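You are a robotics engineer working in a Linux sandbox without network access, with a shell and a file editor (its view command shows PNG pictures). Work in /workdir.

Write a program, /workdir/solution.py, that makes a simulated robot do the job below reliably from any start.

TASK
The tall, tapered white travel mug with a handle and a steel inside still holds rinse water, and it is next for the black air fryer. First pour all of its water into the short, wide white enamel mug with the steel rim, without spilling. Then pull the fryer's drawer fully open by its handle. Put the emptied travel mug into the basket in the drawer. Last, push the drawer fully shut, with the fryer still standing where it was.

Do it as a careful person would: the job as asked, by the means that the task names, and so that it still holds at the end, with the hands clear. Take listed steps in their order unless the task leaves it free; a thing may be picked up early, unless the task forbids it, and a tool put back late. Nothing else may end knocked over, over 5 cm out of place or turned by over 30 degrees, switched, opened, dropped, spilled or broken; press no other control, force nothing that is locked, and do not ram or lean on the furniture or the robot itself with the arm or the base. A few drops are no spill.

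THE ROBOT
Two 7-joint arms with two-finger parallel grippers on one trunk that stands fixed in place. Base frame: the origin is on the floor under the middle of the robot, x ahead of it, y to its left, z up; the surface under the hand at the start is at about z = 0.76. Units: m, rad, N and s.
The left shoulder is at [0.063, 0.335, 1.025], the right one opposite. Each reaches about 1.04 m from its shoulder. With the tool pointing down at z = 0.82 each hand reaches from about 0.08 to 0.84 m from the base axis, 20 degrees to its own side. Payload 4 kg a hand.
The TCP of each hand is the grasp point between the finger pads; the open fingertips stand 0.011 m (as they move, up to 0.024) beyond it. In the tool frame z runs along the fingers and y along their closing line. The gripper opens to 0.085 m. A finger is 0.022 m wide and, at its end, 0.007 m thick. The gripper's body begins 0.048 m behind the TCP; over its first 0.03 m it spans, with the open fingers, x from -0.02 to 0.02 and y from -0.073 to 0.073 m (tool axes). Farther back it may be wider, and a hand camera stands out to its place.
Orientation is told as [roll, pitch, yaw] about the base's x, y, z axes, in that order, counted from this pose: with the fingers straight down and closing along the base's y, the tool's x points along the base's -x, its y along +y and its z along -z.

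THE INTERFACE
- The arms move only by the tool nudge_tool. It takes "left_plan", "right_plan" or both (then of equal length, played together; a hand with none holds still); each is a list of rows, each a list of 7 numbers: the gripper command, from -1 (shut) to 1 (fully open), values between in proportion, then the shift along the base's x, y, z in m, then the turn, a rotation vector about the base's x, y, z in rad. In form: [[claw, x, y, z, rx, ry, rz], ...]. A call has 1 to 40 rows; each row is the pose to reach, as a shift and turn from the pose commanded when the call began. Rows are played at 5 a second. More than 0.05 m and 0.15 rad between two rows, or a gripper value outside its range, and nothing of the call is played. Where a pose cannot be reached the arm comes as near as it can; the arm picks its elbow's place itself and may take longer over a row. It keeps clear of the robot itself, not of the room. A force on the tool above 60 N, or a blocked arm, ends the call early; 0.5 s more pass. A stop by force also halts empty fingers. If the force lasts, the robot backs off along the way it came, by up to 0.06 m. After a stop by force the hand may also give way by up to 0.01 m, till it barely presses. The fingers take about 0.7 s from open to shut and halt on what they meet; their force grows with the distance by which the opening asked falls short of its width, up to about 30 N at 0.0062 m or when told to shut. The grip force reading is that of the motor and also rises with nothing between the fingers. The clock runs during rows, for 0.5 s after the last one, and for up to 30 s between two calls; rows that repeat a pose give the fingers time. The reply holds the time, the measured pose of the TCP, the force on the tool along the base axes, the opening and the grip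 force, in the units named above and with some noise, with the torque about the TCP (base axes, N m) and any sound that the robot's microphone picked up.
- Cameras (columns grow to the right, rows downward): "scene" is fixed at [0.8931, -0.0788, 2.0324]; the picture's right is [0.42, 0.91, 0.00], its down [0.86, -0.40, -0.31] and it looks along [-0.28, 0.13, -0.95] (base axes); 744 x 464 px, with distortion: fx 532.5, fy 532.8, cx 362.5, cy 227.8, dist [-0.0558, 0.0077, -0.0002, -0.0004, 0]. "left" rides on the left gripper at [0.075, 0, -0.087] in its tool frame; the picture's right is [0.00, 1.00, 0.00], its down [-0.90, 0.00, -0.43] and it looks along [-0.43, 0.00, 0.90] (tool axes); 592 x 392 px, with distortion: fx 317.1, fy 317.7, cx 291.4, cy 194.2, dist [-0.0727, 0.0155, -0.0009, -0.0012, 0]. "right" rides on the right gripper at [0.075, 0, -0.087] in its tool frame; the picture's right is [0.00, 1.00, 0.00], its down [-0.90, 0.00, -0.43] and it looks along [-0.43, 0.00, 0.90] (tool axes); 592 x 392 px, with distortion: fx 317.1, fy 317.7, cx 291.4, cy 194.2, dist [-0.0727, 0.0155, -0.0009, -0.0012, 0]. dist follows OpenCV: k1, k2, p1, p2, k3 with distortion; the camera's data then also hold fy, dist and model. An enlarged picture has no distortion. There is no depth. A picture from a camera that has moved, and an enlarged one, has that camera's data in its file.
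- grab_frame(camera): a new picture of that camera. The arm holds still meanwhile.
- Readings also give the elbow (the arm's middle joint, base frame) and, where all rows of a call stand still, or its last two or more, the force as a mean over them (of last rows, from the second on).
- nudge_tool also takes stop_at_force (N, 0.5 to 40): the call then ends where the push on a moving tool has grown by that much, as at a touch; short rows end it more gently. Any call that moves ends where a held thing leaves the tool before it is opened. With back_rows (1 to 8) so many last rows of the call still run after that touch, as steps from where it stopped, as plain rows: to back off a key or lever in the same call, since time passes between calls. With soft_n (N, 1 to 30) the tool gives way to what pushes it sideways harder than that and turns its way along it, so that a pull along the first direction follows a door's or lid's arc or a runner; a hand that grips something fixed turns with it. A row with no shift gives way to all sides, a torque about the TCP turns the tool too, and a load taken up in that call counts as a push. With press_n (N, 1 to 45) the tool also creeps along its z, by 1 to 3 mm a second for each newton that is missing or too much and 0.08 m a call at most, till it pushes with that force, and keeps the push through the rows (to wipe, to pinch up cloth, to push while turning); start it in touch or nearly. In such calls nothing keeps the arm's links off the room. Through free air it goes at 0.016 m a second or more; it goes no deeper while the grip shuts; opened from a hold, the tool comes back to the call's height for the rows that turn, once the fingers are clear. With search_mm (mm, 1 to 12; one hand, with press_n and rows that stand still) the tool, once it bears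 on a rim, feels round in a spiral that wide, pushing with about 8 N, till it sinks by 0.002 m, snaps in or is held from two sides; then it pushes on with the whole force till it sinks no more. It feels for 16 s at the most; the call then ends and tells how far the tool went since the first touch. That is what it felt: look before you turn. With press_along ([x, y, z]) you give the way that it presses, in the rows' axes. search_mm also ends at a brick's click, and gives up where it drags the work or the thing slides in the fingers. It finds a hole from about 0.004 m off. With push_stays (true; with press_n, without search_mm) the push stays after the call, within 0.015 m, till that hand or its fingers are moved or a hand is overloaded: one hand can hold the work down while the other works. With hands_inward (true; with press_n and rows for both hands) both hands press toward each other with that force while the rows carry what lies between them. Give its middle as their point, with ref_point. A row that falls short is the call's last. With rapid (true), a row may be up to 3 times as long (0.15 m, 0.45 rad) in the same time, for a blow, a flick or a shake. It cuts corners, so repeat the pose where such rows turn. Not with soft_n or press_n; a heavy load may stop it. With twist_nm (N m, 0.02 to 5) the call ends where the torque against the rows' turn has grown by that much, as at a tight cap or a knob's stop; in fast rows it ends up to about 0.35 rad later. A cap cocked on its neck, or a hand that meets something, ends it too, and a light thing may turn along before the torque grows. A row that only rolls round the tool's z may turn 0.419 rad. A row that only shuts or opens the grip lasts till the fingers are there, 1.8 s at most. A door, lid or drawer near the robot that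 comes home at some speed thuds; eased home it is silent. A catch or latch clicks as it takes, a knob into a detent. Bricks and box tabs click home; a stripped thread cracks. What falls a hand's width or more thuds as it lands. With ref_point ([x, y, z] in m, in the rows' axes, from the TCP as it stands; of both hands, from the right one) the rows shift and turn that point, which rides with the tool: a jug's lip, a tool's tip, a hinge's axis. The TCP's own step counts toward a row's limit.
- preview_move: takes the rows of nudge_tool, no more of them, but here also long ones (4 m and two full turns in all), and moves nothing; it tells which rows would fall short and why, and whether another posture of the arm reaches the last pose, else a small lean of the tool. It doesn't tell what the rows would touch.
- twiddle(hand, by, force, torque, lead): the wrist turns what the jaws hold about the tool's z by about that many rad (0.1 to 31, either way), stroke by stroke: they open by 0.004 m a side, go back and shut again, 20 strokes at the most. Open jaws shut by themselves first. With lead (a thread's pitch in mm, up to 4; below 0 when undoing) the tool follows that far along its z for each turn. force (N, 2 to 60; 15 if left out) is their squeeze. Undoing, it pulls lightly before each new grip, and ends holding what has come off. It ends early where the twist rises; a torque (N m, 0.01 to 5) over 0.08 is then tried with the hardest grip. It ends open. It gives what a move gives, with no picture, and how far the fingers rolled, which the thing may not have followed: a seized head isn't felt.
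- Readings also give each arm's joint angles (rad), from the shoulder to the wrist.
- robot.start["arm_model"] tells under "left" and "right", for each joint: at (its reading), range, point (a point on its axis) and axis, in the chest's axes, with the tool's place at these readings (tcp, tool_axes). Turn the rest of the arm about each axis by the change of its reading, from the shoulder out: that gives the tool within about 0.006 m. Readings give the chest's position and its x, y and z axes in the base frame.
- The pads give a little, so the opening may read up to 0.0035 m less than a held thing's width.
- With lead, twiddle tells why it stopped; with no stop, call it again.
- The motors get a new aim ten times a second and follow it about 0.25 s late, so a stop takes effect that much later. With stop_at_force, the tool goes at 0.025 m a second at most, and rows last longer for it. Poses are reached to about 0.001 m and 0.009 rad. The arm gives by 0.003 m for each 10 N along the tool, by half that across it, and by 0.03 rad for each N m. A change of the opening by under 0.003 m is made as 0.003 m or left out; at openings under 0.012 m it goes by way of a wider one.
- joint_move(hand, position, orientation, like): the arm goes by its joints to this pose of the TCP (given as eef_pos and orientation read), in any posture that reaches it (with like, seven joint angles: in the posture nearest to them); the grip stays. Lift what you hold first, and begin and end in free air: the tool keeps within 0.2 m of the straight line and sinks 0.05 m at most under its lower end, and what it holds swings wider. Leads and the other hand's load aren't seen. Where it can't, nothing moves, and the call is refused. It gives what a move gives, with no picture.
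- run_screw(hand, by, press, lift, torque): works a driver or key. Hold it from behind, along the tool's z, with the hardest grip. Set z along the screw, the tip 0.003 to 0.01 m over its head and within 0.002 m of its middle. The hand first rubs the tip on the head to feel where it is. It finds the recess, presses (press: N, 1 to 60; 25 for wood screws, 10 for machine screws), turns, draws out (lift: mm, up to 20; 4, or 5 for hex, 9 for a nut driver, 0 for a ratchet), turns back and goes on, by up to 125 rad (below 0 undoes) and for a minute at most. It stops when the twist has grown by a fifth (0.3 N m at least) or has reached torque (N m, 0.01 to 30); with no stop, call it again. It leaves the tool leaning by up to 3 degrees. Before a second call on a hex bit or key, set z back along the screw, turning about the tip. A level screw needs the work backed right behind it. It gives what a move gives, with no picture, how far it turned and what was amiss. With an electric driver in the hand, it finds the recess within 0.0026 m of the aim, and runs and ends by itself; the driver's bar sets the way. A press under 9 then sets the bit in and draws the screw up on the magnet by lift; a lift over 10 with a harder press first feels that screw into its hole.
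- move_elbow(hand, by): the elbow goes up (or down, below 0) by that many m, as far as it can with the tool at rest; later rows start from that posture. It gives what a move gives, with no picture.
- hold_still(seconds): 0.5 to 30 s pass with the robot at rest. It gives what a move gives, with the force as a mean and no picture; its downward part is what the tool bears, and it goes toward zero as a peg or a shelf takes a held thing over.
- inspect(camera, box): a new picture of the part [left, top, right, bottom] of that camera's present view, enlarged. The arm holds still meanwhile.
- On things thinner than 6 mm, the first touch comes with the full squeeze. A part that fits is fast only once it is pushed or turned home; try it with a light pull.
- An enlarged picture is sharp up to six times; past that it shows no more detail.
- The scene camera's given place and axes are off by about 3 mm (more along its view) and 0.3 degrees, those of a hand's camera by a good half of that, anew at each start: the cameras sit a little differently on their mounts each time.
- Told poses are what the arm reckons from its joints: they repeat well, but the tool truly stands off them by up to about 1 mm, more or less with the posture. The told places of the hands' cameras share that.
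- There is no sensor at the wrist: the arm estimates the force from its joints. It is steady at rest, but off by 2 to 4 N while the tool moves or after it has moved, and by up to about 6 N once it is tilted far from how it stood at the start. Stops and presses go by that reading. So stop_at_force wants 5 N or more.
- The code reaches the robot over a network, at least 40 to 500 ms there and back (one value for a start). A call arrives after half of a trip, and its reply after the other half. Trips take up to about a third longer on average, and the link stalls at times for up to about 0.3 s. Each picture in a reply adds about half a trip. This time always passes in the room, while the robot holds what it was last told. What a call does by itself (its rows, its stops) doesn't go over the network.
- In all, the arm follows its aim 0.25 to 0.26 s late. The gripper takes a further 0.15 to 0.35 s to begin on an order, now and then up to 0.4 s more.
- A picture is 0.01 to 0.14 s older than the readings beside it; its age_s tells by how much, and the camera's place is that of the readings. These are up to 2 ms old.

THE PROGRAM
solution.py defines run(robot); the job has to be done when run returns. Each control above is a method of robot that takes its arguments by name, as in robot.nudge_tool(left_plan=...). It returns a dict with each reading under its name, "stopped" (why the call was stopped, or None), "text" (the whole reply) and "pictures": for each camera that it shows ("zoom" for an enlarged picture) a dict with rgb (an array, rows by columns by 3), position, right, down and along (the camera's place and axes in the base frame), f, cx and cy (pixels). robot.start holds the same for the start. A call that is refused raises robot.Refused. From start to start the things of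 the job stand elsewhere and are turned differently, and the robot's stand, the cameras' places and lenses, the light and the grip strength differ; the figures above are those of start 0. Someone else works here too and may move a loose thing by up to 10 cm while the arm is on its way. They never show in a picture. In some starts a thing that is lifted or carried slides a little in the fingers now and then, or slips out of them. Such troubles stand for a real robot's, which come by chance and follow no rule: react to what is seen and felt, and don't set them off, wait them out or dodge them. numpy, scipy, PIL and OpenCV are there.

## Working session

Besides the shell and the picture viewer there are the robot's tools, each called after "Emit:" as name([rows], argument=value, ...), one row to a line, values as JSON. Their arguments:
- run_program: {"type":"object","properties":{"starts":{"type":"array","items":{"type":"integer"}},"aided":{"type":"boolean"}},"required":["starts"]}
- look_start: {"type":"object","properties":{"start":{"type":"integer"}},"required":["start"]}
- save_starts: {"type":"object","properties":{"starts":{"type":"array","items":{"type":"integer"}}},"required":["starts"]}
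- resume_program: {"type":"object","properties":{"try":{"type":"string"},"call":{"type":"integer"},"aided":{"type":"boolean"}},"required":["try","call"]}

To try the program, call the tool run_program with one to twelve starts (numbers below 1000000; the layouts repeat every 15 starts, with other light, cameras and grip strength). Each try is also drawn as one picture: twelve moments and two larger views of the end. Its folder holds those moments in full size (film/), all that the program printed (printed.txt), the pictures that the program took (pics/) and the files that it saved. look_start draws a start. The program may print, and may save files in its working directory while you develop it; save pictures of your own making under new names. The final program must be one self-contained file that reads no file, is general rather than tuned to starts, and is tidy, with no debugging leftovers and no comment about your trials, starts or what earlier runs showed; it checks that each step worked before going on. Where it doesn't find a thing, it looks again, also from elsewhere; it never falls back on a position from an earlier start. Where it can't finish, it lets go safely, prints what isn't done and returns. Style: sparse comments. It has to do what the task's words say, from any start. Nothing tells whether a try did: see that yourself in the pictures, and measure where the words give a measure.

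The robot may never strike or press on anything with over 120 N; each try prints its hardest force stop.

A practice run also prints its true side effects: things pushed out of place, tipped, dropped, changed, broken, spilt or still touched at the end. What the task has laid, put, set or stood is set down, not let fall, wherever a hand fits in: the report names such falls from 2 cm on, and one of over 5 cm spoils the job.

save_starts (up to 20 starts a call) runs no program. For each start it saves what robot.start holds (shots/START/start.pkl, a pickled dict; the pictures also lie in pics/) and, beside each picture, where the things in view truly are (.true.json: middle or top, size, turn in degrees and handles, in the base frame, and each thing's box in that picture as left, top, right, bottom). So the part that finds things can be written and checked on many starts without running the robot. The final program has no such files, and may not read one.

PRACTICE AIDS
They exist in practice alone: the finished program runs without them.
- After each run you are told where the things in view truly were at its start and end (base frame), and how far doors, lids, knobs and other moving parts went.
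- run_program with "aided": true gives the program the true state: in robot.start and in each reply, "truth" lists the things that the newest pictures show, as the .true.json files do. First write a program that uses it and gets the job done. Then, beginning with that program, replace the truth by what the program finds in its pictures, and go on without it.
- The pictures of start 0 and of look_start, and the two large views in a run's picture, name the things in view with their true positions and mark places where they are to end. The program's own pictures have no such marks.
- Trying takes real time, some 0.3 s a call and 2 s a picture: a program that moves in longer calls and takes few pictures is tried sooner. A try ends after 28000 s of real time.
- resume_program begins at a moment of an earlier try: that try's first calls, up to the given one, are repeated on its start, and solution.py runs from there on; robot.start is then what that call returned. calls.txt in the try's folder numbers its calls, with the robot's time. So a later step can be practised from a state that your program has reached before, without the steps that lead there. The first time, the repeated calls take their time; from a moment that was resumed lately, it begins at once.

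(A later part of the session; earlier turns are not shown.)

```bash
cd /workdir/dev && ls -la && cat build.sh && cat a_core.py
```

```text
total 260
drwxr-xr-x 2 agent agent  4096 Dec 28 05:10 .
drwxr-xr-x 8 agent agent  4096 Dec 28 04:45 ..
-rw-r--r-- 1 agent agent 14975 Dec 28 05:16 a_core.py
-rw-r--r-- 1 agent agent  7821 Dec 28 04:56 b_see.py
-rw-r--r-- 1 agent agent  2758 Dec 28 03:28 base.py
-rwxr-xr-x 1 agent agent   200 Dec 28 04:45 build.sh
-rw-r--r-- 1 agent agent  4750 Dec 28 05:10 c_body.py
-rw-r--r-- 1 agent agent 13707 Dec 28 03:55 d_aided.py
-rw-r--r-- 1 agent agent 18422 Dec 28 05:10 d_job.py
-rw-r--r-- 1 agent agent   853 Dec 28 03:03 e1.py
-rw-r--r-- 1 agent agent  2106 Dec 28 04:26 e10.py
-rw-r--r-- 1 agent agent  1657 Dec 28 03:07 e2.py
-rw-r--r-- 1 agent agent  2538 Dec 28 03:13 e3.py
-rw-r--r-- 1 agent agent  1105 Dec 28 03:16 e4.py
-rw-r--r-- 1 agent agent  2392 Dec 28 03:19 e5.py
-rw-r--r-- 1 agent agent  3018 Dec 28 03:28 e6.py
-rw-r--r-- 1 agent agent  2369 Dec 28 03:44 e7.py
-rw-r--r-- 1 agent agent  2140 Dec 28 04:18 e8.py
-rw-r--r-- 1 agent agent  1353 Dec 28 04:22 e9.py
-rw-r--r-- 1 agent agent 13538 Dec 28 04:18 e_head.py
-rw-r--r-- 1 agent agent  1427 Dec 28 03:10 kin.py
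-rwxr-xr-x 1 agent agent   163 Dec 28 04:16 lg.sh
-rw-r--r-- 1 agent agent  6313 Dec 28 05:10 mock.py
-rw-r--r-- 1 agent agent  3017 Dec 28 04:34 old_body.py
-rw-r--r-- 1 agent agent  9135 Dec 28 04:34 old_core.py
-rw-r--r-- 1 agent agent 17234 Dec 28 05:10 old_job1.py
-rw-r--r-- 1 agent agent  6826 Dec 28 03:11 plan0.py
-rw-r--r-- 1 agent agent   917 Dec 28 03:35 plan1.py
-rw-r--r-- 1 agent agent  3623 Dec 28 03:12 planlib.py
-rw-r--r-- 1 agent agent   333 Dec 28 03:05 sheet.py
-rw-r--r-- 1 agent agent  1324 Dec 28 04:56 sm.py
-rw-r--r-- 1 agent agent  1071 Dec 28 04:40 t_dial.py
-rw-r--r-- 1 agent agent   768 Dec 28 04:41 t_h.py
-rw-r--r-- 1 agent agent  1032 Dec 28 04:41 t_ov.py
-rw-r--r-- 1 agent agent  2690 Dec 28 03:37 t_plan.py
-rw-r--r-- 1 agent agent  2072 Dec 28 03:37 t_plan2.py
-rw-r--r-- 1 agent agent  2292 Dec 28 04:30 t_plan3.py
-rw-r--r-- 1 agent agent  2240 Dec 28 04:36 t_plan4.py
-rw-r--r-- 1 agent agent   811 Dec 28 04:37 t_see.py
-rw-r--r-- 1 agent agent  1609 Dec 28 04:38 t_see2.py
-rw-r--r-- 1 agent agent   935 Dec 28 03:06 tri.py
-rw-r--r-- 1 agent agent  3471 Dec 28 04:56 z_dev.py
#!/bin/bash
cd /workdir/dev; cat a_core.py b_see.py c_body.py d_job.py > ../solution.py
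[ "$1" = final ] || cat z_dev.py >> ../solution.py
python3 -m py_compile ../solution.py && wc -l ../solution.py
"""Pour the travel mug into the enamel mug, then shut it in the air fryer's basket."""
import itertools

import cv2
import numpy as np
from scipy import ndimage, signal
from scipy.spatial import cKDTree
from scipy.spatial.transform import Rotation

rad = np.radians
UP = np.array([0.0, 0.0, 1.0])
OTHER = {"left": "right", "right": "left"}
TOOL_DOWN = np.diag([-1.0, 1.0, -1.0])
CAMERA_IN_TOOL = np.array([0.075, 0.0, -0.087])
CAMERA_LEAN = np.arcsin(0.43)
POLE = np.array([[-0.05, 0.0, z] for z in np.arange(0.8, 1.65, 0.07)])
SWIVELS = rad([-60, -40, -20, 0, 20, 40, 60])
TABLE = 0.76

# "Mug" is the travel mug and "cup" the enamel one; each is placed by the middle of its rim.
MUG_HEIGHT, MUG_RADIUS, CUP_HEIGHT = 0.124, 0.042, 0.078
HOVER, NEAR, CARRY = 0.18, 0.07, 0.1
FULL_TILT = rad(106)

# The fryer is placed by its red button; lengths count outward along the drawer, heights from the table.
BUTTON_HEIGHT, GRIP_HEIGHT, BASKET_FLOOR, OVER_DRAWER = 0.193, 0.141, 0.048, 0.22
BUTTON_TO_GRIP, BUTTON_TO_BASKET, DRAWER_TRAVEL, STAND_OFF = 0.036, -0.159, 0.235, 0.22


class Failed(Exception):
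    pass


# ---------------------------------------------------------------- geometry

def unit(v):
    v = np.asarray(v, float)
    return v / np.linalg.norm(v, axis=-1, keepdims=True)


def dist(a, b):
    return np.linalg.norm(np.subtract(a, b), axis=-1)


def gap(places, others):
    return cKDTree(others).query(places)[0]


def wrap(a):
    return (a + np.pi) % (2 * np.pi) - np.pi


def heading(a):
    a = np.asarray(a, float)
    return np.stack([np.cos(a), np.sin(a), 0 * a], -1)


def bearing(v):
    return np.arctan2(v[..., 1], v[..., 0])


def about(axis, angle):
    return Rotation.from_rotvec(np.asarray(axis, float) * np.asarray(angle, float)[..., None]).as_matrix()


def apply(R, v):
    return np.einsum("...ij,...j->...i", R, v)


def inverse(R):
    return np.swapaxes(R, -1, -2)


def turn_between(Ra, Rb):
    return Rotation.from_matrix(Rb @ Ra.T).as_rotvec()


def leaning(yaw, lean):
    """Tool axes with the fingers `lean` from straight down toward `yaw`, the camera on top."""
    return about(UP, yaw) @ about([0, 1, 0], np.pi - np.asarray(lean)) @ np.diag([-1.0, -1.0, 1.0])


def between(a, b, step, turn):
    """Poses from a (left out) to b, at most `step` and `turn` apart."""
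    spin = turn_between(a[1], b[1])
    n = int(max(1, np.ceil(dist(a[0], b[0]) / step), np.ceil(np.linalg.norm(spin) / turn)))
    return [(a[0] + (b[0] - a[0]) * t, Rotation.from_rotvec(spin * t).as_matrix() @ a[1])
            for t in np.arange(1, n + 1) / n]


# ---------------------------------------------------------------- arm model

class Arm:
    """Kinematics of one arm, for many postures at once."""

    def __init__(self, model, chest):
        self.at, self.range = np.array(model["at"]), np.array(model["range"])
        self.point, self.axis = np.array(model["point"]) + chest, unit(model["axis"])
        self.tcp, self.axes = np.array(model["tcp"]) + chest, np.array(model["tool_axes"]).T
        self.skew = np.array([np.cross(np.eye(3), a) for a in self.axis])
        tip, R, joints, axes = (x[0] for x in self.forward(np.zeros((1, 7))))
        self.upright, self.sign, self.shoulder = R, np.sign(axes.sum(1)), joints[1]
        self.upper, self.fore, self.hand = np.diff([joints[1, 2], joints[3, 2], joints[5, 2], tip[2]])
        self.column = self.shoulder - np.outer([0.0, 0.08, 0.16], UP)

    def forward(self, q):
        R, shift = np.broadcast_to(np.eye(3), (len(q), 3, 3)), 0.0
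        joints, axes = [], []
        for i, K in enumerate(self.skew):
            joints.append(R @ self.point[i] + shift)
            axes.append(R @ self.axis[i])
            d = (q[:, i] - self.at[i])[:, None, None]
            R = R @ (np.eye(3) + np.sin(d) * K + (1 - np.cos(d)) * (K @ K))
            shift = joints[-1] - R @ self.point[i]
        return R @ self.tcp + shift, R @ self.axes, np.stack(joints, 1), np.stack(axes, 1)

    def follow(self, q, p, R, rounds=2):
        """The postures nearest to q that reach the poses, and how far they miss."""
        for k in range(rounds + 1):
            tip, now, joints, axes = self.forward(q)
            error = np.hstack([p - tip, 0.15 * np.cross(inverse(now), inverse(R)).sum(1)])
            if k < rounds:
                Jt = np.concatenate([np.cross(axes, tip[:, None] - joints), 0.3 * axes], 2)
                step = Jt @ np.linalg.solve(inverse(Jt) @ Jt + 1e-4 * np.eye(6), error[..., None])
                q = np.clip(q + step[..., 0], *self.range.T)
        return q, np.linalg.norm(error, axis=1)

    def posture(self, p, R, swivel, flip):
        """Postures with the elbow `swivel` from straight up; `flip` picks the wrist's branch."""
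        reach = p - self.hand * R[..., 2] - self.shoulder
        span = np.linalg.norm(reach, axis=-1, keepdims=True)
        along = np.broadcast_to(reach / span, (len(swivel), 3))
        side = unit(np.cross(UP, along))
        out = np.cross(along, side) * np.cos(swivel)[:, None] + side * np.sin(swivel)[:, None]
        c = np.clip((self.upper ** 2 + span ** 2 - self.fore ** 2) / (2 * self.upper * span), -1, 0.995)
        upper = along * c + out * np.sqrt(1 - c * c)
        q, F = [], np.eye(3)
        for link, other in ((upper, 0), (unit(reach - upper * self.upper), 0), (R[..., 2], flip)):
            v = apply(inverse(F), link)
            q += [wrap(bearing(v) + np.pi * other), np.arccos(np.clip(v[:, 2], -1, 1)) * (1 - 2 * other)]
            F = F @ about(UP, q[-2]) @ about([0, 1, 0], q[-1])
        q.append(bearing((inverse(F) @ R @ self.upright.T)[..., 0]))
        return self.follow(np.clip(np.stack(q, 1) * self.sign, *self.range.T), p, R, 5)[0]

    def body(self, q):
        """Points along the upper arm (4), the forearm (4) and the hand (4), then the camera."""
        tip, R, joints, _ = self.forward(q)
        t = np.array([0.25, 0.5, 0.75, 1.0])[:, None]
        ends = [joints[:, 1], joints[:, 3], joints[:, 5], tip]
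        links = [a[:, None] + (b - a)[:, None] * t for a, b in zip(ends, ends[1:])]
        return np.concatenate(links + [(tip + R @ CAMERA_IN_TOOL)[:, None]], 1)

    def sweep(self, q, poses):
        """The points of the arm at each of the poses, going there from posture q."""
        postures = [q]
        for pose in poses:
            postures.append(self.follow(postures[-1][None], *pose, 4)[0][0])
        return self.body(np.array(postures[1:]))

    def stowed(self):
        outward = [0.2, 0.5 * np.sign(self.shoulder[1]), 0.84]
        return np.vstack([self.column, self.shoulder + np.outer([0.1, 0.2, 0.3, 0.4], outward)])


def clearance(arm, q, others, fryer):
    """Room to spare in each posture: 1 is ample, below 0 is too little."""
    body = arm.body(q)
    beside = dist(body[:, 3:, :2], fryer[:2]) - 0.18
    return np.min([
        (np.minimum(q - arm.range[:, 0], arm.range[:, 1] - q).min(1) - 0.05) / 0.25,
        (gap(body, others).min(1) - 0.15) / 0.06,
        (gap(body[:, 7:], arm.column).min(1) - 0.15) / 0.06,
        (body[:, :9, 2].min(1) - TABLE - 0.14) / 0.04,
        np.maximum(beside, body[:, 3:, 2] - TABLE - 0.38).min(1) / 0.015,
    ], 0)


class Trial:
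    """Plays many candidate motions on the arm model and keeps those with room to spare."""

    def __init__(self, arm, others, fryer, **known):
        self.arm, self.others, self.fryer = arm, np.vstack([POLE, others]), fryer
        self.data = {k: np.array([v], float) for k, v in dict(known, room=1, cost=0).items()}

    def __getitem__(self, name):
        return self.data[name]

    def __setitem__(self, name, value):
        self.data[name] = value

    def keep(self, which):
        self.data = {k: v[which] for k, v in self.data.items()}
        if not len(self["room"]):
            raise Failed("the arm has no room for the motion")

    def branch(self, **choices):
        grid = np.array(list(itertools.product(*choices.values())), float)
        n = len(self["room"])
        self.keep(np.repeat(np.arange(n), len(grid)))
        self.data.update(zip(choices, np.tile(grid, (n, 1)).T))

    def begin(self, motion, step, swivels=SWIVELS):
        self.branch(swivel=swivels, flip=[0, 1])
        self["first"] = self["q"] = self.arm.posture(*motion(self, step), self["swivel"], self["flip"])
        self["cost"] = self["cost"] + 0.1 * np.abs(self["swivel"])
        self.go(motion, [step])

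    def go(self, motion, steps):
        for step in steps:
            q, miss = self.arm.follow(self["q"], *motion(self, step))
            self["room"] = np.min([
                self["room"], clearance(self.arm, q, self.others, self.fryer), (q[:, 3] - 0.2) / 0.3,
                (0.004 - miss) / 0.003, (0.7 - np.abs(q - self["q"]).max(1)) / 0.35], 0)
            self["q"] = q
            self.keep(self["room"] > 0)

    def ranked(self, count=1):
        score = self["room"] - self["cost"]
        return [dict({k: v[i] for k, v in self.data.items()}, score=score[i]) for i in np.argsort(-score)[:count]]


# ---------------------------------------------------------------- motions
# Each gives the tool's pose for one plan or a whole trial. The mug's x axis points away from its handle.

# The pads reach into the handle's loop, so that its top is clamped behind them.
HOOK = np.array([-0.057, 0.0, -0.037]), leaning(0.0, rad(10))


def tool_for(place, R):
    return place + apply(R, HOOK[0]), R @ HOOK[1]


def mug_in(tool):
    R = tool[1] @ HOOK[1].T
    return tool[0] - R @ HOOK[0], R


def holding(place, yaw, tilt=0.0):
    """The mug is tilted back toward its handle about its middle."""
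    R = about(UP, yaw) @ about([0, -1, 0], tilt)
    return tool_for(place + MUG_HEIGHT / 2 * (R[..., 2] - UP), R)


def lifting(plan, rise):
    return holding(plan["place"] + rise * UP, plan["yaw"])


def carrying(plan, u):
    along = u * u * (3 - 2 * u)
    place = plan["start"] + (plan["goal"] - plan["start"]) * [along, along, min(1, 4 * u)]
    return holding(place, plan["yaw"] + u * plan["spin"], min(1, 3 * u) * plan["tilt"])


def lowering(plan, u):
    place = plan["goal"] + u * (plan["end"] - plan["goal"])
    return holding(place, plan["yaw"] + plan["spin"], max(0, 1 - 1.1 * u) * plan["tilt"])


def tipping(plan, u):
    """Tilts the mug with the rim's point `lip` just over the cup's opening."""
    yaw, tilt = plan["yaw"] + plan["spin"] + u * plan["drift"], u * FULL_TILT
    way = heading(yaw + plan["lip"])
    R = about(np.cross(UP, way), tilt + 0 * yaw) @ about(UP, yaw)
    over = np.interp(tilt, rad([0, 15, 30, 45, 60, 75, 90]), [0.146, 0.127, 0.088, 0.054, 0.037, 0.027, 0.021])
    return tool_for(plan["cup"] - 0.011 * way + over * UP - MUG_RADIUS * apply(R, heading(plan["lip"])), R)


def pulling(plan, where):
    """The hand with the drawer `out` metres open, `back` metres off its handle."""
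    out, back = where
    R = leaning(bearing(-plan["out"]), plan["lean"])
    return plan["grip"] + out * plan["out"] - back * R[..., 2], R


def watching(plan, _):
    sight = leaning(plan["around"], plan["slant"])
    R = sight @ about(UP, plan["roll"]) @ about([0, 1, 0], CAMERA_LEAN)
    return plan["target"] - sight[..., 2] * plan["away"][..., None] - R @ CAMERA_IN_TOOL, R


def steps(count, first=0.0, last=1.0):
    return np.linspace(first, last, count + 1)[1:]


def try_taking(trial):
    trial.begin(lifting, HOVER)
    trial.go(lifting, [0.12, 0.06, 0.0, 0.05, CARRY])
    trial["start"] = trial["place"] + CARRY * UP
    return trial


def try_carrying(trial, tilt=0.0):
    trial.branch(turns=[-1, 0, 1], tilt=[tilt])
    trial["spin"] = wrap(trial["aim"] - trial["yaw"]) + 2 * np.pi * trial["turns"]
    trial["cost"] = trial["cost"] + 0.04 * np.abs(trial["spin"])
    trial.keep(np.abs(trial["spin"]) < 4.3)
    trial.go(carrying, steps(18))
    return trial


def try_pouring(trial, cup):
    trial.branch(aim=rad(np.arange(0, 360, 20)))
    other_shoulder = trial.arm.shoulder * [1, -1, 1]
    trial["cost"] = trial["cost"] + 0.3 * np.maximum(0, np.cos(trial["aim"] - bearing(cup - other_shoulder))) ** 2
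    trial["cup"] = np.tile(cup, (len(trial["aim"]), 1))
    trial["goal"] = cup - 0.053 * heading(trial["aim"]) + 0.146 * UP
    try_carrying(trial)
    trial.branch(lip=rad([-60, -30, 0, 30, 60]), drift=rad([-40, 0, 40]))
    trial["cost"] = trial["cost"] + 0.15 * np.abs(trial["lip"]) + 0.1 * np.abs(trial["drift"])
    trial.go(tipping, np.linspace(0, 1, 13))
    return trial


def try_standing(trial, spots, cup, drawer):
    trial.branch(spot=range(len(spots)), aim=rad(np.arange(0, 360, 30)))
    trial["end"] = np.array(spots)[trial["spot"].astype(int)]
    trial["goal"] = trial["end"] + CARRY * UP
    handle = trial["end"] - 0.06 * heading(trial["aim"])
    trial["cost"] = trial["cost"] + 30 * np.maximum(0, 0.2 - gap(handle[:, :2], drawer[:, :2]))
    trial.keep(np.minimum(dist(trial["end"][:, :2], cup[:2]), dist(handle[:, :2], cup[:2])) > 0.115)
    try_carrying(trial)
    trial.go(lowering, [0.5, 1.0, 0.4, -0.2, 1 - HOVER / CARRY])
    return trial


def try_loading(trial, basket):
    trial.branch(aim=bearing(basket - trial.arm.shoulder) + rad([-20, 0, 20]))
    trial["end"] = basket + 0.013 * heading(trial["aim"]) + MUG_HEIGHT * UP
    trial["goal"] = trial["end"] + (OVER_DRAWER - BASKET_FLOOR) * UP
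    try_carrying(trial, rad(20))
    trial.go(lowering, steps(5))
    return trial


def sliding(start, end):
    return [(start, STAND_OFF), (start, 0.12), (start, 0.06), *((out, 0.0) for out in np.linspace(start, end, 5)),
            (end, 0.06), (end, 0.12), (end, STAND_OFF)]


def try_sliding(trial, start, end):
    trial.branch(lean=rad([45, 50, 55, 60]))
    trial["cost"] = trial["cost"] + np.abs(trial["lean"] - rad(55))
    trial.begin(pulling, (start, STAND_OFF))
    trial.go(pulling, sliding(start, end))
    return trial


def try_watching(trial, blockers):
    trial.branch(around=rad(np.arange(0, 360, 20)), slant=rad([15, 30, 45, 57]), away=[0.38, 0.5, 0.62, 0.75],
                 roll=rad([0, 60, -60, 180]))
    trial.keep(watching(trial, 0)[0][:, 2] > TABLE + 0.27)
    trial.begin(watching, 0, rad([-40, 0, 40]))
    back = -leaning(trial["around"], trial["slant"])[..., 2] * trial["away"][:, None]
    free = gap(trial["target"][:, None] + back[:, None] * steps(8)[1:, None], blockers).min(1)
    trial["room"] = np.minimum(trial["room"], 0.6)
    trial["cost"] = trial["cost"] + 0.6 * trial["away"] + 0.15 * trial["slant"] + 10 * np.maximum(0, 0.13 - free)
    return trial


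def course(plan):
    """The tool's poses for a planned use of the mug, and those in which the other hand is to watch."""
    poses = [lifting(plan, rise) for rise in (HOVER, NEAR, 0.0, CARRY)] if "place" in plan else []
    if "goal" in plan:
        poses += [carrying(plan, u) for u in steps(9)]
    if "end" in plan:
        poses += [lowering(plan, u) for u in steps(2)]
    if "lip" in plan:
        poses += [tipping(plan, u) for u in steps(8)]
    return poses
```

```bash
cd /workdir/dev && cat b_see.py c_body.py
```

```text
# ---------------------------------------------------------------- seeing

REACH = 0.85
MUG_RIM, CUP_RIM = 0.0417, 0.043
# The top of the mug's handle: distances from the axis, heights from the rim.
STRAP_TOP = [0.046, 0.06, 0.068, 0.073], [-0.015, -0.014, -0.017, -0.023]
STRAP_HALF_WIDTH = 0.008
# The fryer's two dials: outward from the button, height over the table, slope.
DIALS, DIAL_RADIUS = [(-0.0695, 0.281, rad(30)), (-0.1195, 0.305, rad(15))], 0.024


class View:
    """One picture, read at places in the base frame."""

    def __init__(self, picture):
        self.rgb = picture["rgb"].astype(np.float32)
        self.grey = np.log(self.rgb.mean(2) + 15)
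        self.eye = np.array(picture["position"])
        self.axes = np.array([picture["right"], picture["down"], picture["along"]])
        self.focal = np.array([picture["f"], picture.get("fy", picture["f"])])
        self.middle = np.array([picture["cx"], picture["cy"]])
        self.lens = np.array(picture.get("dist", np.zeros(5)), float)

    def pixels(self, places):
        local = (places - self.eye) @ self.axes.T
        xy = local[..., :2] / np.maximum(local[..., 2:], 1e-3)
        r2, (k1, k2, p1, p2) = (xy ** 2).sum(-1, keepdims=True), self.lens[:4]
        bent = xy * (1 + k1 * r2 + k2 * r2 ** 2 + 2 * (xy @ [p2, p1])[..., None]) + r2 * [p2, p1]
        return self.middle + self.focal * bent

    def read(self, places, blur, image=None):
        """The picture at the places, smoothed over `blur` metres; NaN outside it."""
        image = self.grey if image is None else image
        away = np.median(dist(places, self.eye))
        image = cv2.GaussianBlur(image, (0, 0), max(0.5, blur * self.focal[0] / away))
        return ndimage.map_coordinates(image, np.moveaxis(self.pixels(places), -1, 0)[::-1], order=1, cval=np.nan)

    def box(self, place, half):
        """The part of the picture round a place, or None if that is out of view."""
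        middle, size = self.pixels(place), np.array(self.grey.shape[::-1])
        if (middle < 0).any() or (middle > size).any():
            return None
        span = half * self.focal[0] / ((place - self.eye) @ self.axes[2])
        return np.clip([middle - span, middle + span], 0, size).astype(int).ravel().tolist()


def level_grid(low, high, step, z):
    axes = [np.arange(a, b, step) for a, b in zip(low, high)]
    return np.stack(np.meshgrid(*axes, [z], indexing="ij"), -1)[:, :, 0]


def ring_guesses(view, z, radius):
    """Places at height z round which the picture shows a ring of that radius, best first."""
    grid = level_grid([0.05, -REACH], [REACH + 0.05, REACH], 0.002, z)
    dx, dy = np.gradient(view.read(grid, 0.001))
    slope = np.nan_to_num(dx + 1j * dy)
    offset = np.add.outer(np.arange(-25, 26), 1j * np.arange(-25, 26)) * 0.002
    band = np.exp(-0.5 * ((np.abs(offset) - radius) / 0.0018) ** 2)
    kernel = band * np.exp(-2j * np.angle(offset)) / band.sum()
    score = signal.fftconvolve(slope ** 2 / (np.abs(slope) ** 2 + 0.04 ** 2), kernel, "same").real
    peaks = (score == ndimage.maximum_filter(score, 21)) & (score > 0.2) & (dist(grid[..., :2], 0) < REACH)
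    return grid[peaks][np.argsort(-score[peaks])[:3]]


def fit_rim(view, place, size, R=np.eye(3), reach=0.009):
    """Fits a steel rim near `place`, square to R's z axis.

    Gives its middle in that plane, how far beyond the plane its size puts it, the share of it
    that was seen, and how much brighter it is than the wall inside it."""
    rays = heading(np.arange(120) * np.pi / 60) @ R.T
    radius = size
    for span in (reach, 0.005, 0.003):
        radii = radius + np.arange(-span, span, 0.0002)
        slope = np.abs(np.gradient(view.read(place + rays[:, None] * radii[:, None], 0.0002), axis=1))
        ridge = ndimage.gaussian_filter1d(np.nan_to_num(slope / (slope + 0.03)), 5, axis=1, mode="constant")
        found, sharp = radii[ridge.argmax(1)], ridge.max(1) > 0.2
        if sharp.sum() < 30:
            return None
        A, r = np.column_stack([rays @ R[:, :2], np.ones(120)])[sharp], found[sharp]
        triples = np.random.default_rng(0).integers(len(r), size=(200, 3))
        fits = apply(np.linalg.pinv(A[triples]), r[triples])
        fit = fits[np.minimum(np.abs(fits @ A.T - r), 0.0012).sum(1).argmin()]
        for _ in range(2):
            good = np.abs(A @ fit - r) < 0.0012
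            fit = np.linalg.lstsq(A[good], r[good], rcond=None)[0]
        place, radius = place + R[:, :2] @ fit[:2], fit[2]
        if abs(radius / size - 1) > 0.3:
            return None
    bands = view.read(place + rays[sharp][good][:, None] * (radius - np.array([[0.007], [0.0015], [0.0]])), 0.0007)
    inside, *rim = np.median(np.nan_to_num(bands), 0)
    beyond = (size / radius - 1) * ((view.eye - place) @ R[:, 2])
    return dict(place=place, beyond=beyond, share=good.sum() / 120, shine=max(rim) - inside)


def handle_scores(view, mug, yaws):
    """How well the picture shows a white strap with two straight edges, for each yaw of the mug."""
    out = np.arange(0.047, 0.0725, 0.001)
    across = STRAP_HALF_WIDTH + np.arange(-0.0024, 0.002, 0.0004)
    x, side, y = np.meshgrid(out, [-1, 1], across)
    local = np.stack([-x, side * y, np.interp(x, *STRAP_TOP)], -1)
    grey = view.read(mug + apply(about(UP, yaws)[:, None, None, None], local), 0.0003)
    lengthwise, crosswise = np.nan_to_num(np.gradient(grey, 1, 0.4, axis=(2, 3)))
    steady = ndimage.uniform_filter1d(crosswise, 9, axis=2) ** 2
    busy = ndimage.uniform_filter(crosswise ** 2 + 3 * lengthwise ** 2, (1, 1, 9, 3))
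    edges = (steady / (np.maximum(busy, steady) + 0.02 ** 2)).max(3)
    white = np.nan_to_num(grey[..., :1]).min(1) - np.percentile(view.grey, 90) + 0.8
    return (edges * np.clip(white / 0.3, 0, 1).transpose(0, 2, 1)).mean(2).min(1)


def find_button(view):
    """The middle of the small red patch on black at the button's height, or None."""
    grid = level_grid([0.3, -0.7], [1.1, 0.7], 0.001, TABLE + BUTTON_HEIGHT)
    red, green, blue = np.moveaxis(view.rgb + 15, 2, 0)
    redness = np.nan_to_num(view.read(grid, 0.0005, (red - np.maximum(green, blue)) / red * (red > 80)))
    grey = view.read(grid, 0.001)
    labels, count = ndimage.label(redness > 0.3)
    best, least = None, 0.0
    for label, part in enumerate(ndimage.find_objects(labels), 1):
        patch = labels[part] == label
        if 150 < patch.sum() < 700:
            place = grid[part][patch].mean(0)
            around = view.read(place + 0.024 * heading(np.arange(40) * np.pi / 20), 0.001)
            darkness = np.percentile(np.nan_to_num(around, nan=9), 40) - np.nanpercentile(grey[::9, ::9], 80)
            if darkness < min(least, -0.7):
                best, least = place, darkness
    return best


def fryer_axis(view, button):
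    """The way out of the drawer, from the two dark dials in line with the button, and how clear they are."""
    yaws = rad(np.arange(0, 360, 0.25))
    ring = heading(np.arange(36) * np.pi / 18)
    local = np.array([[[out, 0, z - BUTTON_HEIGHT] + (DIAL_RADIUS + d) * ring @ about([0, 1, 0], slope).T
                       for out, z, slope in DIALS] for d in (-0.002, 0.002)])
    grey = view.read(button + apply(about(UP, yaws)[:, None, None, None], local), 0.0012)
    score = np.nan_to_num(np.tanh(grey[:, 1] - grey[:, 0])).mean((1, 2))
    return heading(yaws[score.argmax()]), score.max()


def water_tint(view, mug, R):
    """How much greener the mug's bottom is than its steel wall; water tints it teal."""
    red, green, _ = np.moveaxis(np.log(view.rgb + 15), 2, 0)
    ring = heading(np.arange(60) * np.pi / 30)
    bottom, wall = (np.nanmedian(view.read(mug + (radius * ring - depth * UP) @ R.T, 0.002, green - red))
                    for radius, depth in ((0.02, 0.115), (0.037, 0.045)))
    return bottom - wall


# ---------------------------------------------------------------- the robot

class Body:
    """The robot's controls in absolute poses."""

    def __init__(self, robot):
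        self.robot, self.now = robot, robot.start
        chest = np.array(robot.start["chest position"])
        self.arms = {hand: Arm(model, chest) for hand, model in robot.start["arm_model"].items()}
        self.claw = dict.fromkeys(OTHER, 1.0)

    def pose(self, hand):
        turn = Rotation.from_euler("xyz", self.now[hand + "_orientation"]).as_matrix()
        return np.array(self.now[hand + "_eef_pos"]), turn @ TOOL_DOWN

    def joints(self, hand):
        return np.array(self.now[hand + "_joint angles"])

    def opening(self, hand):
        return self.now[hand + "_gripper_width"]

    def points(self, hand):
        arm = self.arms[hand]
        return np.vstack([arm.column, arm.body(self.joints(hand)[None])[0]])

    def view(self, camera):
        return View(self.robot.grab_frame(camera=camera)["pictures"][camera])

    def zoom(self, camera, box):
        try:
            return View(self.robot.inspect(camera=camera, box=box)["pictures"]["zoom"])
        except self.robot.Refused:
            return None

    def rows(self, hand, poses):
        p0, R0 = self.pose(hand)
        rows = [[self.claw[hand], *map(float, p - p0), *map(float, turn_between(R0, R))] for p, R in poses]
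        return {hand + "_plan": rows}

    def play(self, hand, poses, **options):
        """Moves through the poses; False where the move was stopped or fell short."""
        dense = []
        for pose in poses:
            dense += between(dense[-1] if dense else self.pose(hand), pose, 0.045, 0.13)
        while dense:
            spins = np.cumsum([0.0] + [np.linalg.norm(turn_between(a[1], b[1])) for a, b in zip(dense, dense[1:])])
            count = min(40, int(np.searchsorted(spins, 2.4)))
            part, dense = dense[:count], dense[count:]
            self.now = self.robot.nudge_tool(**self.rows(hand, part), **options)
            if self.now["stopped"] or "out of reach" in self.now["text"]:
                return False
        return True

    def line(self, hand, pose, step=0.025, **options):
        return self.play(hand, between(self.pose(hand), pose, step, 0.08), **options)

    def shift(self, hand, by, step=0.025, **options):
        p, R = self.pose(hand)
        return self.line(hand, (p + by, R), step, **options)

    def grip(self, hand, opening, **options):
        self.claw[hand] = 2 * opening / 0.085 - 1
        self.now = self.robot.nudge_tool(**self.rows(hand, [self.pose(hand)]), **options)

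    def wait(self, seconds):
        self.now = self.robot.hold_still(seconds=seconds)

    def jump(self, hand, q):
        p, R = (x[0] for x in self.arms[hand].forward(q[None])[:2])
        angles = Rotation.from_matrix(R @ TOOL_DOWN).as_euler("xyz")
        try:
            self.now = self.robot.joint_move(hand=hand, position=p.tolist(), orientation=angles.tolist(),
                                             like=q.tolist())
        except self.robot.Refused:
            return False
        return not self.now["stopped"]

    def route(self, hand, goal, others, fryer, seed):
        """Postures on a free way to the goal by one waypoint, or None."""
        arm, start, random = self.arms[hand], self.joints(hand), np.random.default_rng(seed)
        spread = np.linspace(0.3 * (seed > 0), 1.2, 300)[:, None]
        vias = np.clip((start + goal) / 2 + spread * random.normal(size=(300, 7)), *arm.range.T)[:, None]
        t = np.linspace(0, 1, 13)[:, None]
        ways = np.concatenate([start + t * (vias - start), vias + t[1:] * (goal - vias)], 1)
        q = ways.reshape(-1, 7)
        over = (arm.body(q)[:, 8:, 2].min(1) - TABLE - 0.25) / 0.04
        room = np.minimum(clearance(arm, q, np.vstack([POLE, others]), fryer), over).reshape(300, -1)
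        wanted = np.minimum(0.4, np.linspace(room[0, 0], room[0, -1], 25)) - 0.1
        length = np.linalg.norm(np.diff(ways, axis=1) * [1, 1, 0.7, 1, 0.5, 0.5, 0.3], axis=2).sum(1)
        length[(room < wanted).any(1)] = np.inf
        return ways[length.argmin()] if np.isfinite(length.min()) else None

    def travel(self, hand, goal, others, fryer):
        """Takes the empty hand to a posture; False where no way is found."""
        for seed in range(4):
            if np.abs(goal - self.joints(hand)).max() < 0.05:
                return True
            way = self.route(hand, goal, others, fryer, seed)
            if way is not None:
                stops = way[3::3] if np.abs(np.diff(way, axis=0)).max() > 0.1 else way[12::12]
                if all(self.jump(hand, q) for q in stops):
                    return True
        return False
```

```bash
cd /workdir/dev && cat d_job.py
```

```text
# ---------------------------------------------------------------- the job

LOOKOUTS = np.array([[0.4, 0.0, 0.0], [0.4, -0.3, 0.0], [0.4, 0.3, 0.0], [0.7, -0.2, 0.0], [0.7, 0.2, 0.0]])
ASIDE = {"left": np.array([0.45, 0.5, TABLE]), "right": np.array([0.45, -0.5, TABLE])}
TRIES = 6


class Job:
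    def __init__(self, robot):
        self.body = Body(robot)
        self.mug = self.yaw = self.cup = self.button = self.out = None
        self.fryer = np.full(3, np.inf)
        self.holder = None
        self.at_drawer = False
        self.cup_hidden = False
        self.spots = []

    # ---- looking

    def rims(self, camera, z, size, near):
        """Rims of that size at height z that the camera shows, each with an enlarged picture."""
        view = self.body.view(camera)
        guesses = list(ring_guesses(view, z, size))
        if near is not None:
            guesses = sorted((g for g in guesses if dist(g, near) < 0.25), key=lambda g: dist(g, near)) + [near]
        for guess in guesses:
            box = view.box(guess, 0.09)
            zoom = box and self.body.zoom(camera, box)
            rim = zoom and fit_rim(zoom, guess, size)
            if rim and abs(rim["beyond"]) < 0.008 + 0.04 * (view.eye[2] - z):
                expected = near is not None and dist(rim["place"], near) < 0.018
                if rim["share"] > (0.3 if expected else 0.7):
                    yield rim, zoom

    def see_mug(self, camera):
        z = TABLE + MUG_HEIGHT if self.mug is None else self.mug[2]
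        yaws = rad(np.arange(-180, 180))
        for rim, zoom in self.rims(camera, z, MUG_RIM, self.mug):
            scores = handle_scores(zoom, rim["place"], yaws)
            yaw = yaws[ndimage.gaussian_filter1d(scores, 1.5, mode="wrap").argmax()]
            rival = scores[np.abs(wrap(yaws - yaw)) > 0.4].max()
            if rim["shine"] > 0.2 and scores.max() > max(0.4, 1.3 * rival):
                self.mug, self.yaw = rim["place"], yaw
                return True
        return False

    def cup_seen_by(self, camera):
        rims = self.rims(camera, TABLE + CUP_HEIGHT, CUP_RIM, self.cup)
        return next((rim["place"] for rim, _ in rims if rim["shine"] < 0.2), None)

    def see_cup(self, camera):
        place = self.cup_seen_by(camera)
        if place is not None:
            self.cup = place
        return place is not None

    def see_fryer(self, camera):
        view = self.body.view(camera)
        button = find_button(view)
        if button is None:
            return False
        out, clearness = fryer_axis(view, button)
        if clearness > 0.3:
            self.place_fryer(button, out)
        return clearness > 0.3

    def place_fryer(self, button, out):
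        self.button, self.out, self.fryer = button, out, button + BUTTON_TO_BASKET * out

    def find(self, name, see, z, size=None, near=None):
        """Looks from where the free hands are, then from over each place that may hold the thing."""
        hands = [hand for hand in OTHER if hand != self.holder]
        if any(see(hand) for hand in hands):
            return
        hints = list(ring_guesses(self.body.view("scene"), z, size)) if size else []
        if near is not None:
            hints = [hint for hint in hints if dist(hint, near) < 0.15] + [near]
        for hint in hints + list(LOOKOUTS + z * UP):
            for hand in sorted(hands, key=lambda h: dist(self.body.arms[h].shoulder, hint)):
                if self.watch(hand, hint) and see(hand):
                    return
        raise Failed(f"{name} was not found")

    def find_mug(self):
        self.find("the travel mug", self.see_mug, TABLE + MUG_HEIGHT, MUG_RIM, self.mug)

    def find_cup(self):
        self.find("the enamel mug", self.see_cup, TABLE + CUP_HEIGHT, CUP_RIM, self.cup)

    def mug_sits(self, hand):
        """Whether the hand's camera shows the mug's rim where the hook has it."""
        place, R = mug_in(self.body.pose(hand))
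        rim = fit_rim(self.body.view(hand), place, MUG_RIM, R)
        return bool(rim) and rim["share"] > 0.3 and dist(rim["place"], place) < 0.008 and abs(rim["beyond"]) < 0.008

    def still_held(self):
        return self.body.opening(self.holder) > 0.008 and self.mug_sits(self.holder)

    def holds_water(self):
        return water_tint(self.body.view(self.holder), *mug_in(self.body.pose(self.holder))) > 0.025

    # ---- planning and keeping the arms apart

    def trial(self, hand, others=None, **known):
        others = self.body.arms[OTHER[hand]].stowed() if others is None else others
        return Trial(self.body.arms[hand], others, self.fryer, **known)

    def trial_in_hand(self, others=None):
        place, R = mug_in(self.body.pose(self.holder))
        q = self.body.joints(self.holder)
        return self.trial(self.holder, others, start=place, yaw=bearing(R[:, 0]), q=q, first=q)

    def trials_from(self, stands, use):
        """For each arm that can, its ways to take the mug from one of the stands (place, yaw) and use it."""
        trials = {}
        for hand in OTHER:
            trial = self.trial(hand)
            trial.branch(stand=range(len(stands)))
            chosen = stands[trial["stand"].astype(int)]
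            trial["place"], trial["yaw"] = chosen[:, :3], chosen[:, 3]
            try:
                trials[hand] = use(try_taking(trial))
            except Failed:
                pass
        return trials

    def occupied(self, hand):
        points = self.body.points(hand)
        if hand == self.holder:
            points = np.vstack([points, mug_in(self.body.pose(hand))[0] - 0.06 * UP])
        return points

    def travel(self, hand, q):
        return self.body.travel(hand, q, self.occupied(OTHER[hand]), self.fryer)

    def watch(self, hand, target, sweep=(), blockers=None):
        """Aims the hand's camera at the target from outside the other arm's sweep."""
        others = self.occupied(OTHER[hand])
        trial = self.trial(hand, np.vstack([others, *sweep]), target=target)
        try:
            try_watching(trial, others if blockers is None else np.vstack(blockers))
        except Failed:
            return False
        trial["cost"] = trial["cost"] + 0.05 * np.abs(trial["q"] - self.body.joints(hand)).sum(1)
        return any(self.travel(hand, plan["q"]) for plan in trial.ranked(6))

    def make_way(self, hand, plan, poses):
        """Takes the other arm out of this hand's way; for a pour, to where it sees the cup."""
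        other, sweep = OTHER[hand], self.body.arms[hand].sweep(plan["first"], poses)
        if "cup" in plan and self.watch(other, plan["cup"], sweep, sweep[-9:-5]):
            return
        if gap(sweep, self.body.points(other)).min() < 0.19 and not self.watch(other, ASIDE[other], sweep):
            if gap(sweep, self.body.points(other)).min() < 0.15:
                raise Failed("the other arm found no place out of the way")

    def go_to(self, hand, plan, poses, opening):
        self.make_way(hand, plan, poses)
        self.body.grip(hand, opening)
        if self.travel(hand, plan["first"]):
            return
        other = OTHER[hand]
        self.watch(other, ASIDE[other], self.body.arms[hand].sweep(plan["first"], poses))
        if not self.travel(hand, plan["first"]):
            raise Failed(f"the {hand} arm found no way to its work")

    # ---- handling the mug

    def fetch(self, use):
        """Lifts the mug with the arm that can best go on to `use`; where neither can, turns it first."""
        stand = np.array([[*self.mug, self.yaw]])
        trials = self.trials_from(stand, use) or self.trials_from(stand, lambda trial: trial)
        if not trials:
            raise Failed("neither arm can take the travel mug")
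        hand = max(trials, key=lambda h: trials[h].ranked()[0]["score"])
        plan = trials[hand].ranked()[0]
        self.go_to(hand, plan, course(plan), 0.04)
        if self.come_down(hand, plan) and self.hook(hand):
            self.holder = hand
            self.spots.append(self.mug)
            if self.body.shift(hand, 0.015 * UP, 0.004) and self.still_held():
                self.body.shift(hand, (CARRY - 0.015) * UP, 0.012)
                return True
            self.land(holding(self.mug, self.yaw))
        self.leave_mug(hand)
        return False

    def come_down(self, hand, plan):
        for rise, step in ((NEAR, 0.02), (0.0, 0.005)):
            if not self.see_mug(hand):
                return False
            if dist(self.mug, plan["place"]) > 0.02 or abs(wrap(self.yaw - plan["yaw"])) > 0.25:
                return False
            if not self.body.line(hand, holding(self.mug + rise * UP, self.yaw), step, stop_at_force=8):
                return False
        return self.mug_sits(hand)

    def hook(self, hand):
        """Shuts the fingers in the loop; a wide reading means that the pads pinch the strap instead."""
        body = self.body
        for _ in range(3):
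            body.grip(hand, 0.0)
            if body.opening(hand) < 0.0152:
                return body.opening(hand) > 0.008
            body.grip(hand, 0.03)
            body.shift(hand, 0.0025 * heading(self.yaw))
        return False

    def carry(self, plan, back=False):
        count = int(max(8, dist(plan["start"], plan["goal"]) / 0.015, abs(plan["spin"]) / 0.08))
        return self.body.play(self.holder, [carrying(plan, 1 - u if back else u) for u in steps(count)])

    def land(self, pose):
        """Lowers the mug till it stands, and lets go."""
        body, hand = self.body, self.holder
        if body.line(hand, (pose[0] + 0.008 * UP, pose[1]), 0.005, stop_at_force=8):
            body.shift(hand, -0.014 * UP, 0.002, stop_at_force=6)
        body.grip(hand, 0.04)
        self.holder = None

    def leave_mug(self, hand):
        body, self.holder = self.body, None
        body.grip(hand, 0.04)
        body.shift(hand, (TABLE + MUG_HEIGHT + HOVER - mug_in(body.pose(hand))[0][2]) * UP, 0.015)
        if not self.see_mug(hand):
            self.find_mug()

    def put_down(self, use=None):
        """Stands the mug where it has stood before, turned to suit its next `use`."""
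        hand = self.holder
        drawer = self.fryer + np.outer([DRAWER_TRAVEL, DRAWER_TRAVEL + 0.1], self.out)
        trial = try_standing(self.trial_in_hand(None if use else self.body.points(OTHER[hand])),
                             self.spots[:1] + self.spots[-1:], self.cup, drawer)
        if use:
            stands, which = np.unique(np.column_stack([trial["end"], trial["aim"]]), axis=0, return_inverse=True)
            worth = np.full(len(stands), -3.0)
            for later in self.trials_from(stands, use).values():
                np.maximum.at(worth, later["stand"].astype(int), later["room"] - later["cost"])
            trial["cost"] = trial["cost"] - worth[which.ravel()]
        plan = trial.ranked()[0]
        self.make_way(hand, plan, course(plan))
        if not self.carry(plan) and self.body.opening(hand) > 0.008:
            raise Failed("the travel mug could not be carried back")
        self.mug, self.yaw = plan["end"], wrap(plan["aim"])
        self.body.line(hand, lowering(plan, 0.7), 0.015)
        self.land(lowering(plan, 1.0))
        self.leave_mug(hand)

    def handle(self, use, finish, trouble):
        """Brings the mug to a use that `use` plans and `finish` carries out, gripping it anew as needed."""
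        for _ in range(TRIES):
            if not self.holder and not self.fetch(use):
                continue
            if self.body.opening(self.holder) < 0.004:
                self.leave_mug(self.holder)
                continue
            try:
                plan = use(self.trial_in_hand()).ranked()[0] if self.still_held() else None
            except Failed:
                plan = None
            if plan is None:
                self.put_down(use)
                continue
            self.make_way(self.holder, plan, course(plan))
            if self.carry(plan) and self.still_held() and finish(plan):
                return
        raise Failed(trouble)

    # ---- pouring

    def to_cup(self, trial):
        return try_pouring(trial, self.cup)

    def cup_stays(self):
        for camera in (OTHER[self.holder], "scene"):
            place = self.cup_seen_by(camera)
            if place is not None:
                return dist(place, self.cup) < 0.018
        return self.cup_hidden

    def tip_out(self, plan):
        body, hand = self.body, self.holder
        reached = 0.0
        for until, rows in ((0.36, 12), (0.7, 22), (1.0, 20)):
            if reached < 0.5 and not self.cup_stays():
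                break
            if not body.play(hand, [tipping(plan, u) for u in steps(rows, reached, until)]):
                break
            reached = until
        else:
            body.wait(3.0)
        tilt = np.arccos(np.clip(mug_in(body.pose(hand))[1][2, 2], -1, 1)) / FULL_TILT
        if not body.play(hand, [tipping(plan, u) for u in steps(int(21 * tilt) + 1, tilt, 0.0)]):
            raise Failed("the travel mug could not be righted")
        if reached == 1.0 and not self.holds_water():
            return True
        self.carry(plan, back=True)
        self.find_cup()
        self.cup_hidden = dist(self.cup, plan["cup"]) < 0.018
        return False

    # ---- the drawer

    def to_basket(self, trial):
        basket = self.fryer + DRAWER_TRAVEL * self.out
        return try_loading(trial, np.append(basket[:2], TABLE + BASKET_FLOOR))

    def set_in_basket(self, plan):
        body, hand = self.body, self.holder
        if not body.play(hand, [lowering(plan, u) for u in steps(30, 0.0, 0.92)], stop_at_force=8):
            body.line(hand, lowering(plan, 0.0), 0.015)
            self.carry(plan, back=True)
            return False
        self.land(lowering(plan, 1.0))
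        body.play(hand, [lowering(plan, u) for u in steps(12, 1.0, 0.0)])
        self.mug = plan["end"]
        if not any(self.watch(h, self.mug) and self.see_mug(h) for h in (hand, OTHER[hand])):
            raise Failed("the travel mug was not seen standing in the basket")
        return True

    def drawer_seen_out(self):
        """How far from its place in the shut fryer the right hand's camera shows the button."""
        button = find_button(self.body.view("right"))
        if button is None:
            raise Failed("the drawer's handle was not seen from near")
        return button - self.button

    def take_drawer(self, start, end):
        """Grips the handle of the drawer, which is out by `start`; gives the grip's place when shut."""
        body = self.body
        grip = self.button + BUTTON_TO_GRIP * self.out + (GRIP_HEIGHT - BUTTON_HEIGHT) * UP
        plan = try_sliding(self.trial("right", grip=grip, out=self.out), start, end).ranked()[0]
        self.go_to("right", plan, [pulling(plan, where) for where in sliding(start, end)], 0.07)
        body.line("right", pulling(plan, (start, 0.12)))
        off = self.drawer_seen_out() - start * self.out
        if np.linalg.norm(off) > 0.03:
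            raise Failed("the drawer's handle is not where it should be")
        if start == 0:
            self.place_fryer(self.button + off, self.out)
        plan["grip"], self.at_drawer = grip + off, True
        if not (body.line("right", pulling(plan, (start, 0.06)))
                and body.line("right", pulling(plan, (start, 0.0)), 0.005, stop_at_force=8)):
            raise Failed("the hand did not reach the drawer's handle")
        body.grip("right", 0.0, soft_n=4)
        if not 0.028 < body.opening("right") < 0.042:
            raise Failed("the drawer's handle was not caught")
        return body.pose("right")[0] - start * self.out - (off if start else 0)

    def slide(self, shut, to, step, **options):
        self.body.shift("right", (to - (self.body.pose("right")[0] - shut) @ self.out) * self.out, step, **options)
        return (self.body.pose("right")[0] - shut) * [1, 1, 0]

    def leave_drawer(self):
        """Lets go and backs off; gives the button's place as `drawer_seen_out` does."""
        body, self.at_drawer = self.body, False
        back = -body.pose("right")[1][:, 2]
        body.grip("right", 0.07)
        body.shift("right", 0.12 * back)
        seen = self.drawer_seen_out()
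        body.shift("right", (STAND_OFF - 0.12) * back)
        return seen

    # ---- the steps

    def survey(self):
        if not self.see_fryer("scene"):
            self.find("the fryer", self.see_fryer, TABLE + BUTTON_HEIGHT)
        self.find_mug()
        self.find_cup()
        self.spots.append(self.mug)

    def pour(self):
        self.handle(self.to_cup, self.tip_out, "the travel mug could not be emptied")
        self.put_down(self.to_basket)

    def open_drawer(self):
        shut = self.take_drawer(0.0, DRAWER_TRAVEL)
        self.slide(shut, 0.02, 0.0007)
        self.place_fryer(self.button, unit(self.slide(shut, DRAWER_TRAVEL - 0.008, 0.012, soft_n=5)))
        self.slide(shut, DRAWER_TRAVEL + 0.008, 0.0006, stop_at_force=6)
        if dist(self.leave_drawer(), DRAWER_TRAVEL * self.out) > 0.008:
            raise Failed("the drawer is not fully open")

    def load(self):
        self.handle(self.to_basket, self.set_in_basket, "the travel mug could not be brought into the basket")

    def shut_drawer(self):
        shut = self.take_drawer(DRAWER_TRAVEL, 0.0)
        self.slide(shut, 0.008, 0.012, soft_n=5)
        for to in (0.004, 0.001, -0.001, -0.002):
            self.slide(shut, to, 0.001)
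        if np.linalg.norm(self.leave_drawer()) > 0.005:
            raise Failed("the drawer's button is not back in its place")

    def let_go(self):
        try:
            if self.holder:
                self.put_down()
            if self.at_drawer:
                self.leave_drawer()
        except Failed:
            pass


def run(robot):
    job = Job(robot)
    tasks = [("finding the things", job.survey), ("pouring out the water", job.pour),
             ("opening the drawer", job.open_drawer), ("putting the mug in the basket", job.load),
             ("shutting the drawer", job.shut_drawer)]
    for done, (_, task) in enumerate(tasks):
        try:
            task()
        except (Failed, robot.Refused) as reason:
            job.let_go()
            print(f"Stopped: {reason}. Not done: {', '.join(name for name, _ in tasks[done:])}.")
            return
    print("Done.")
```

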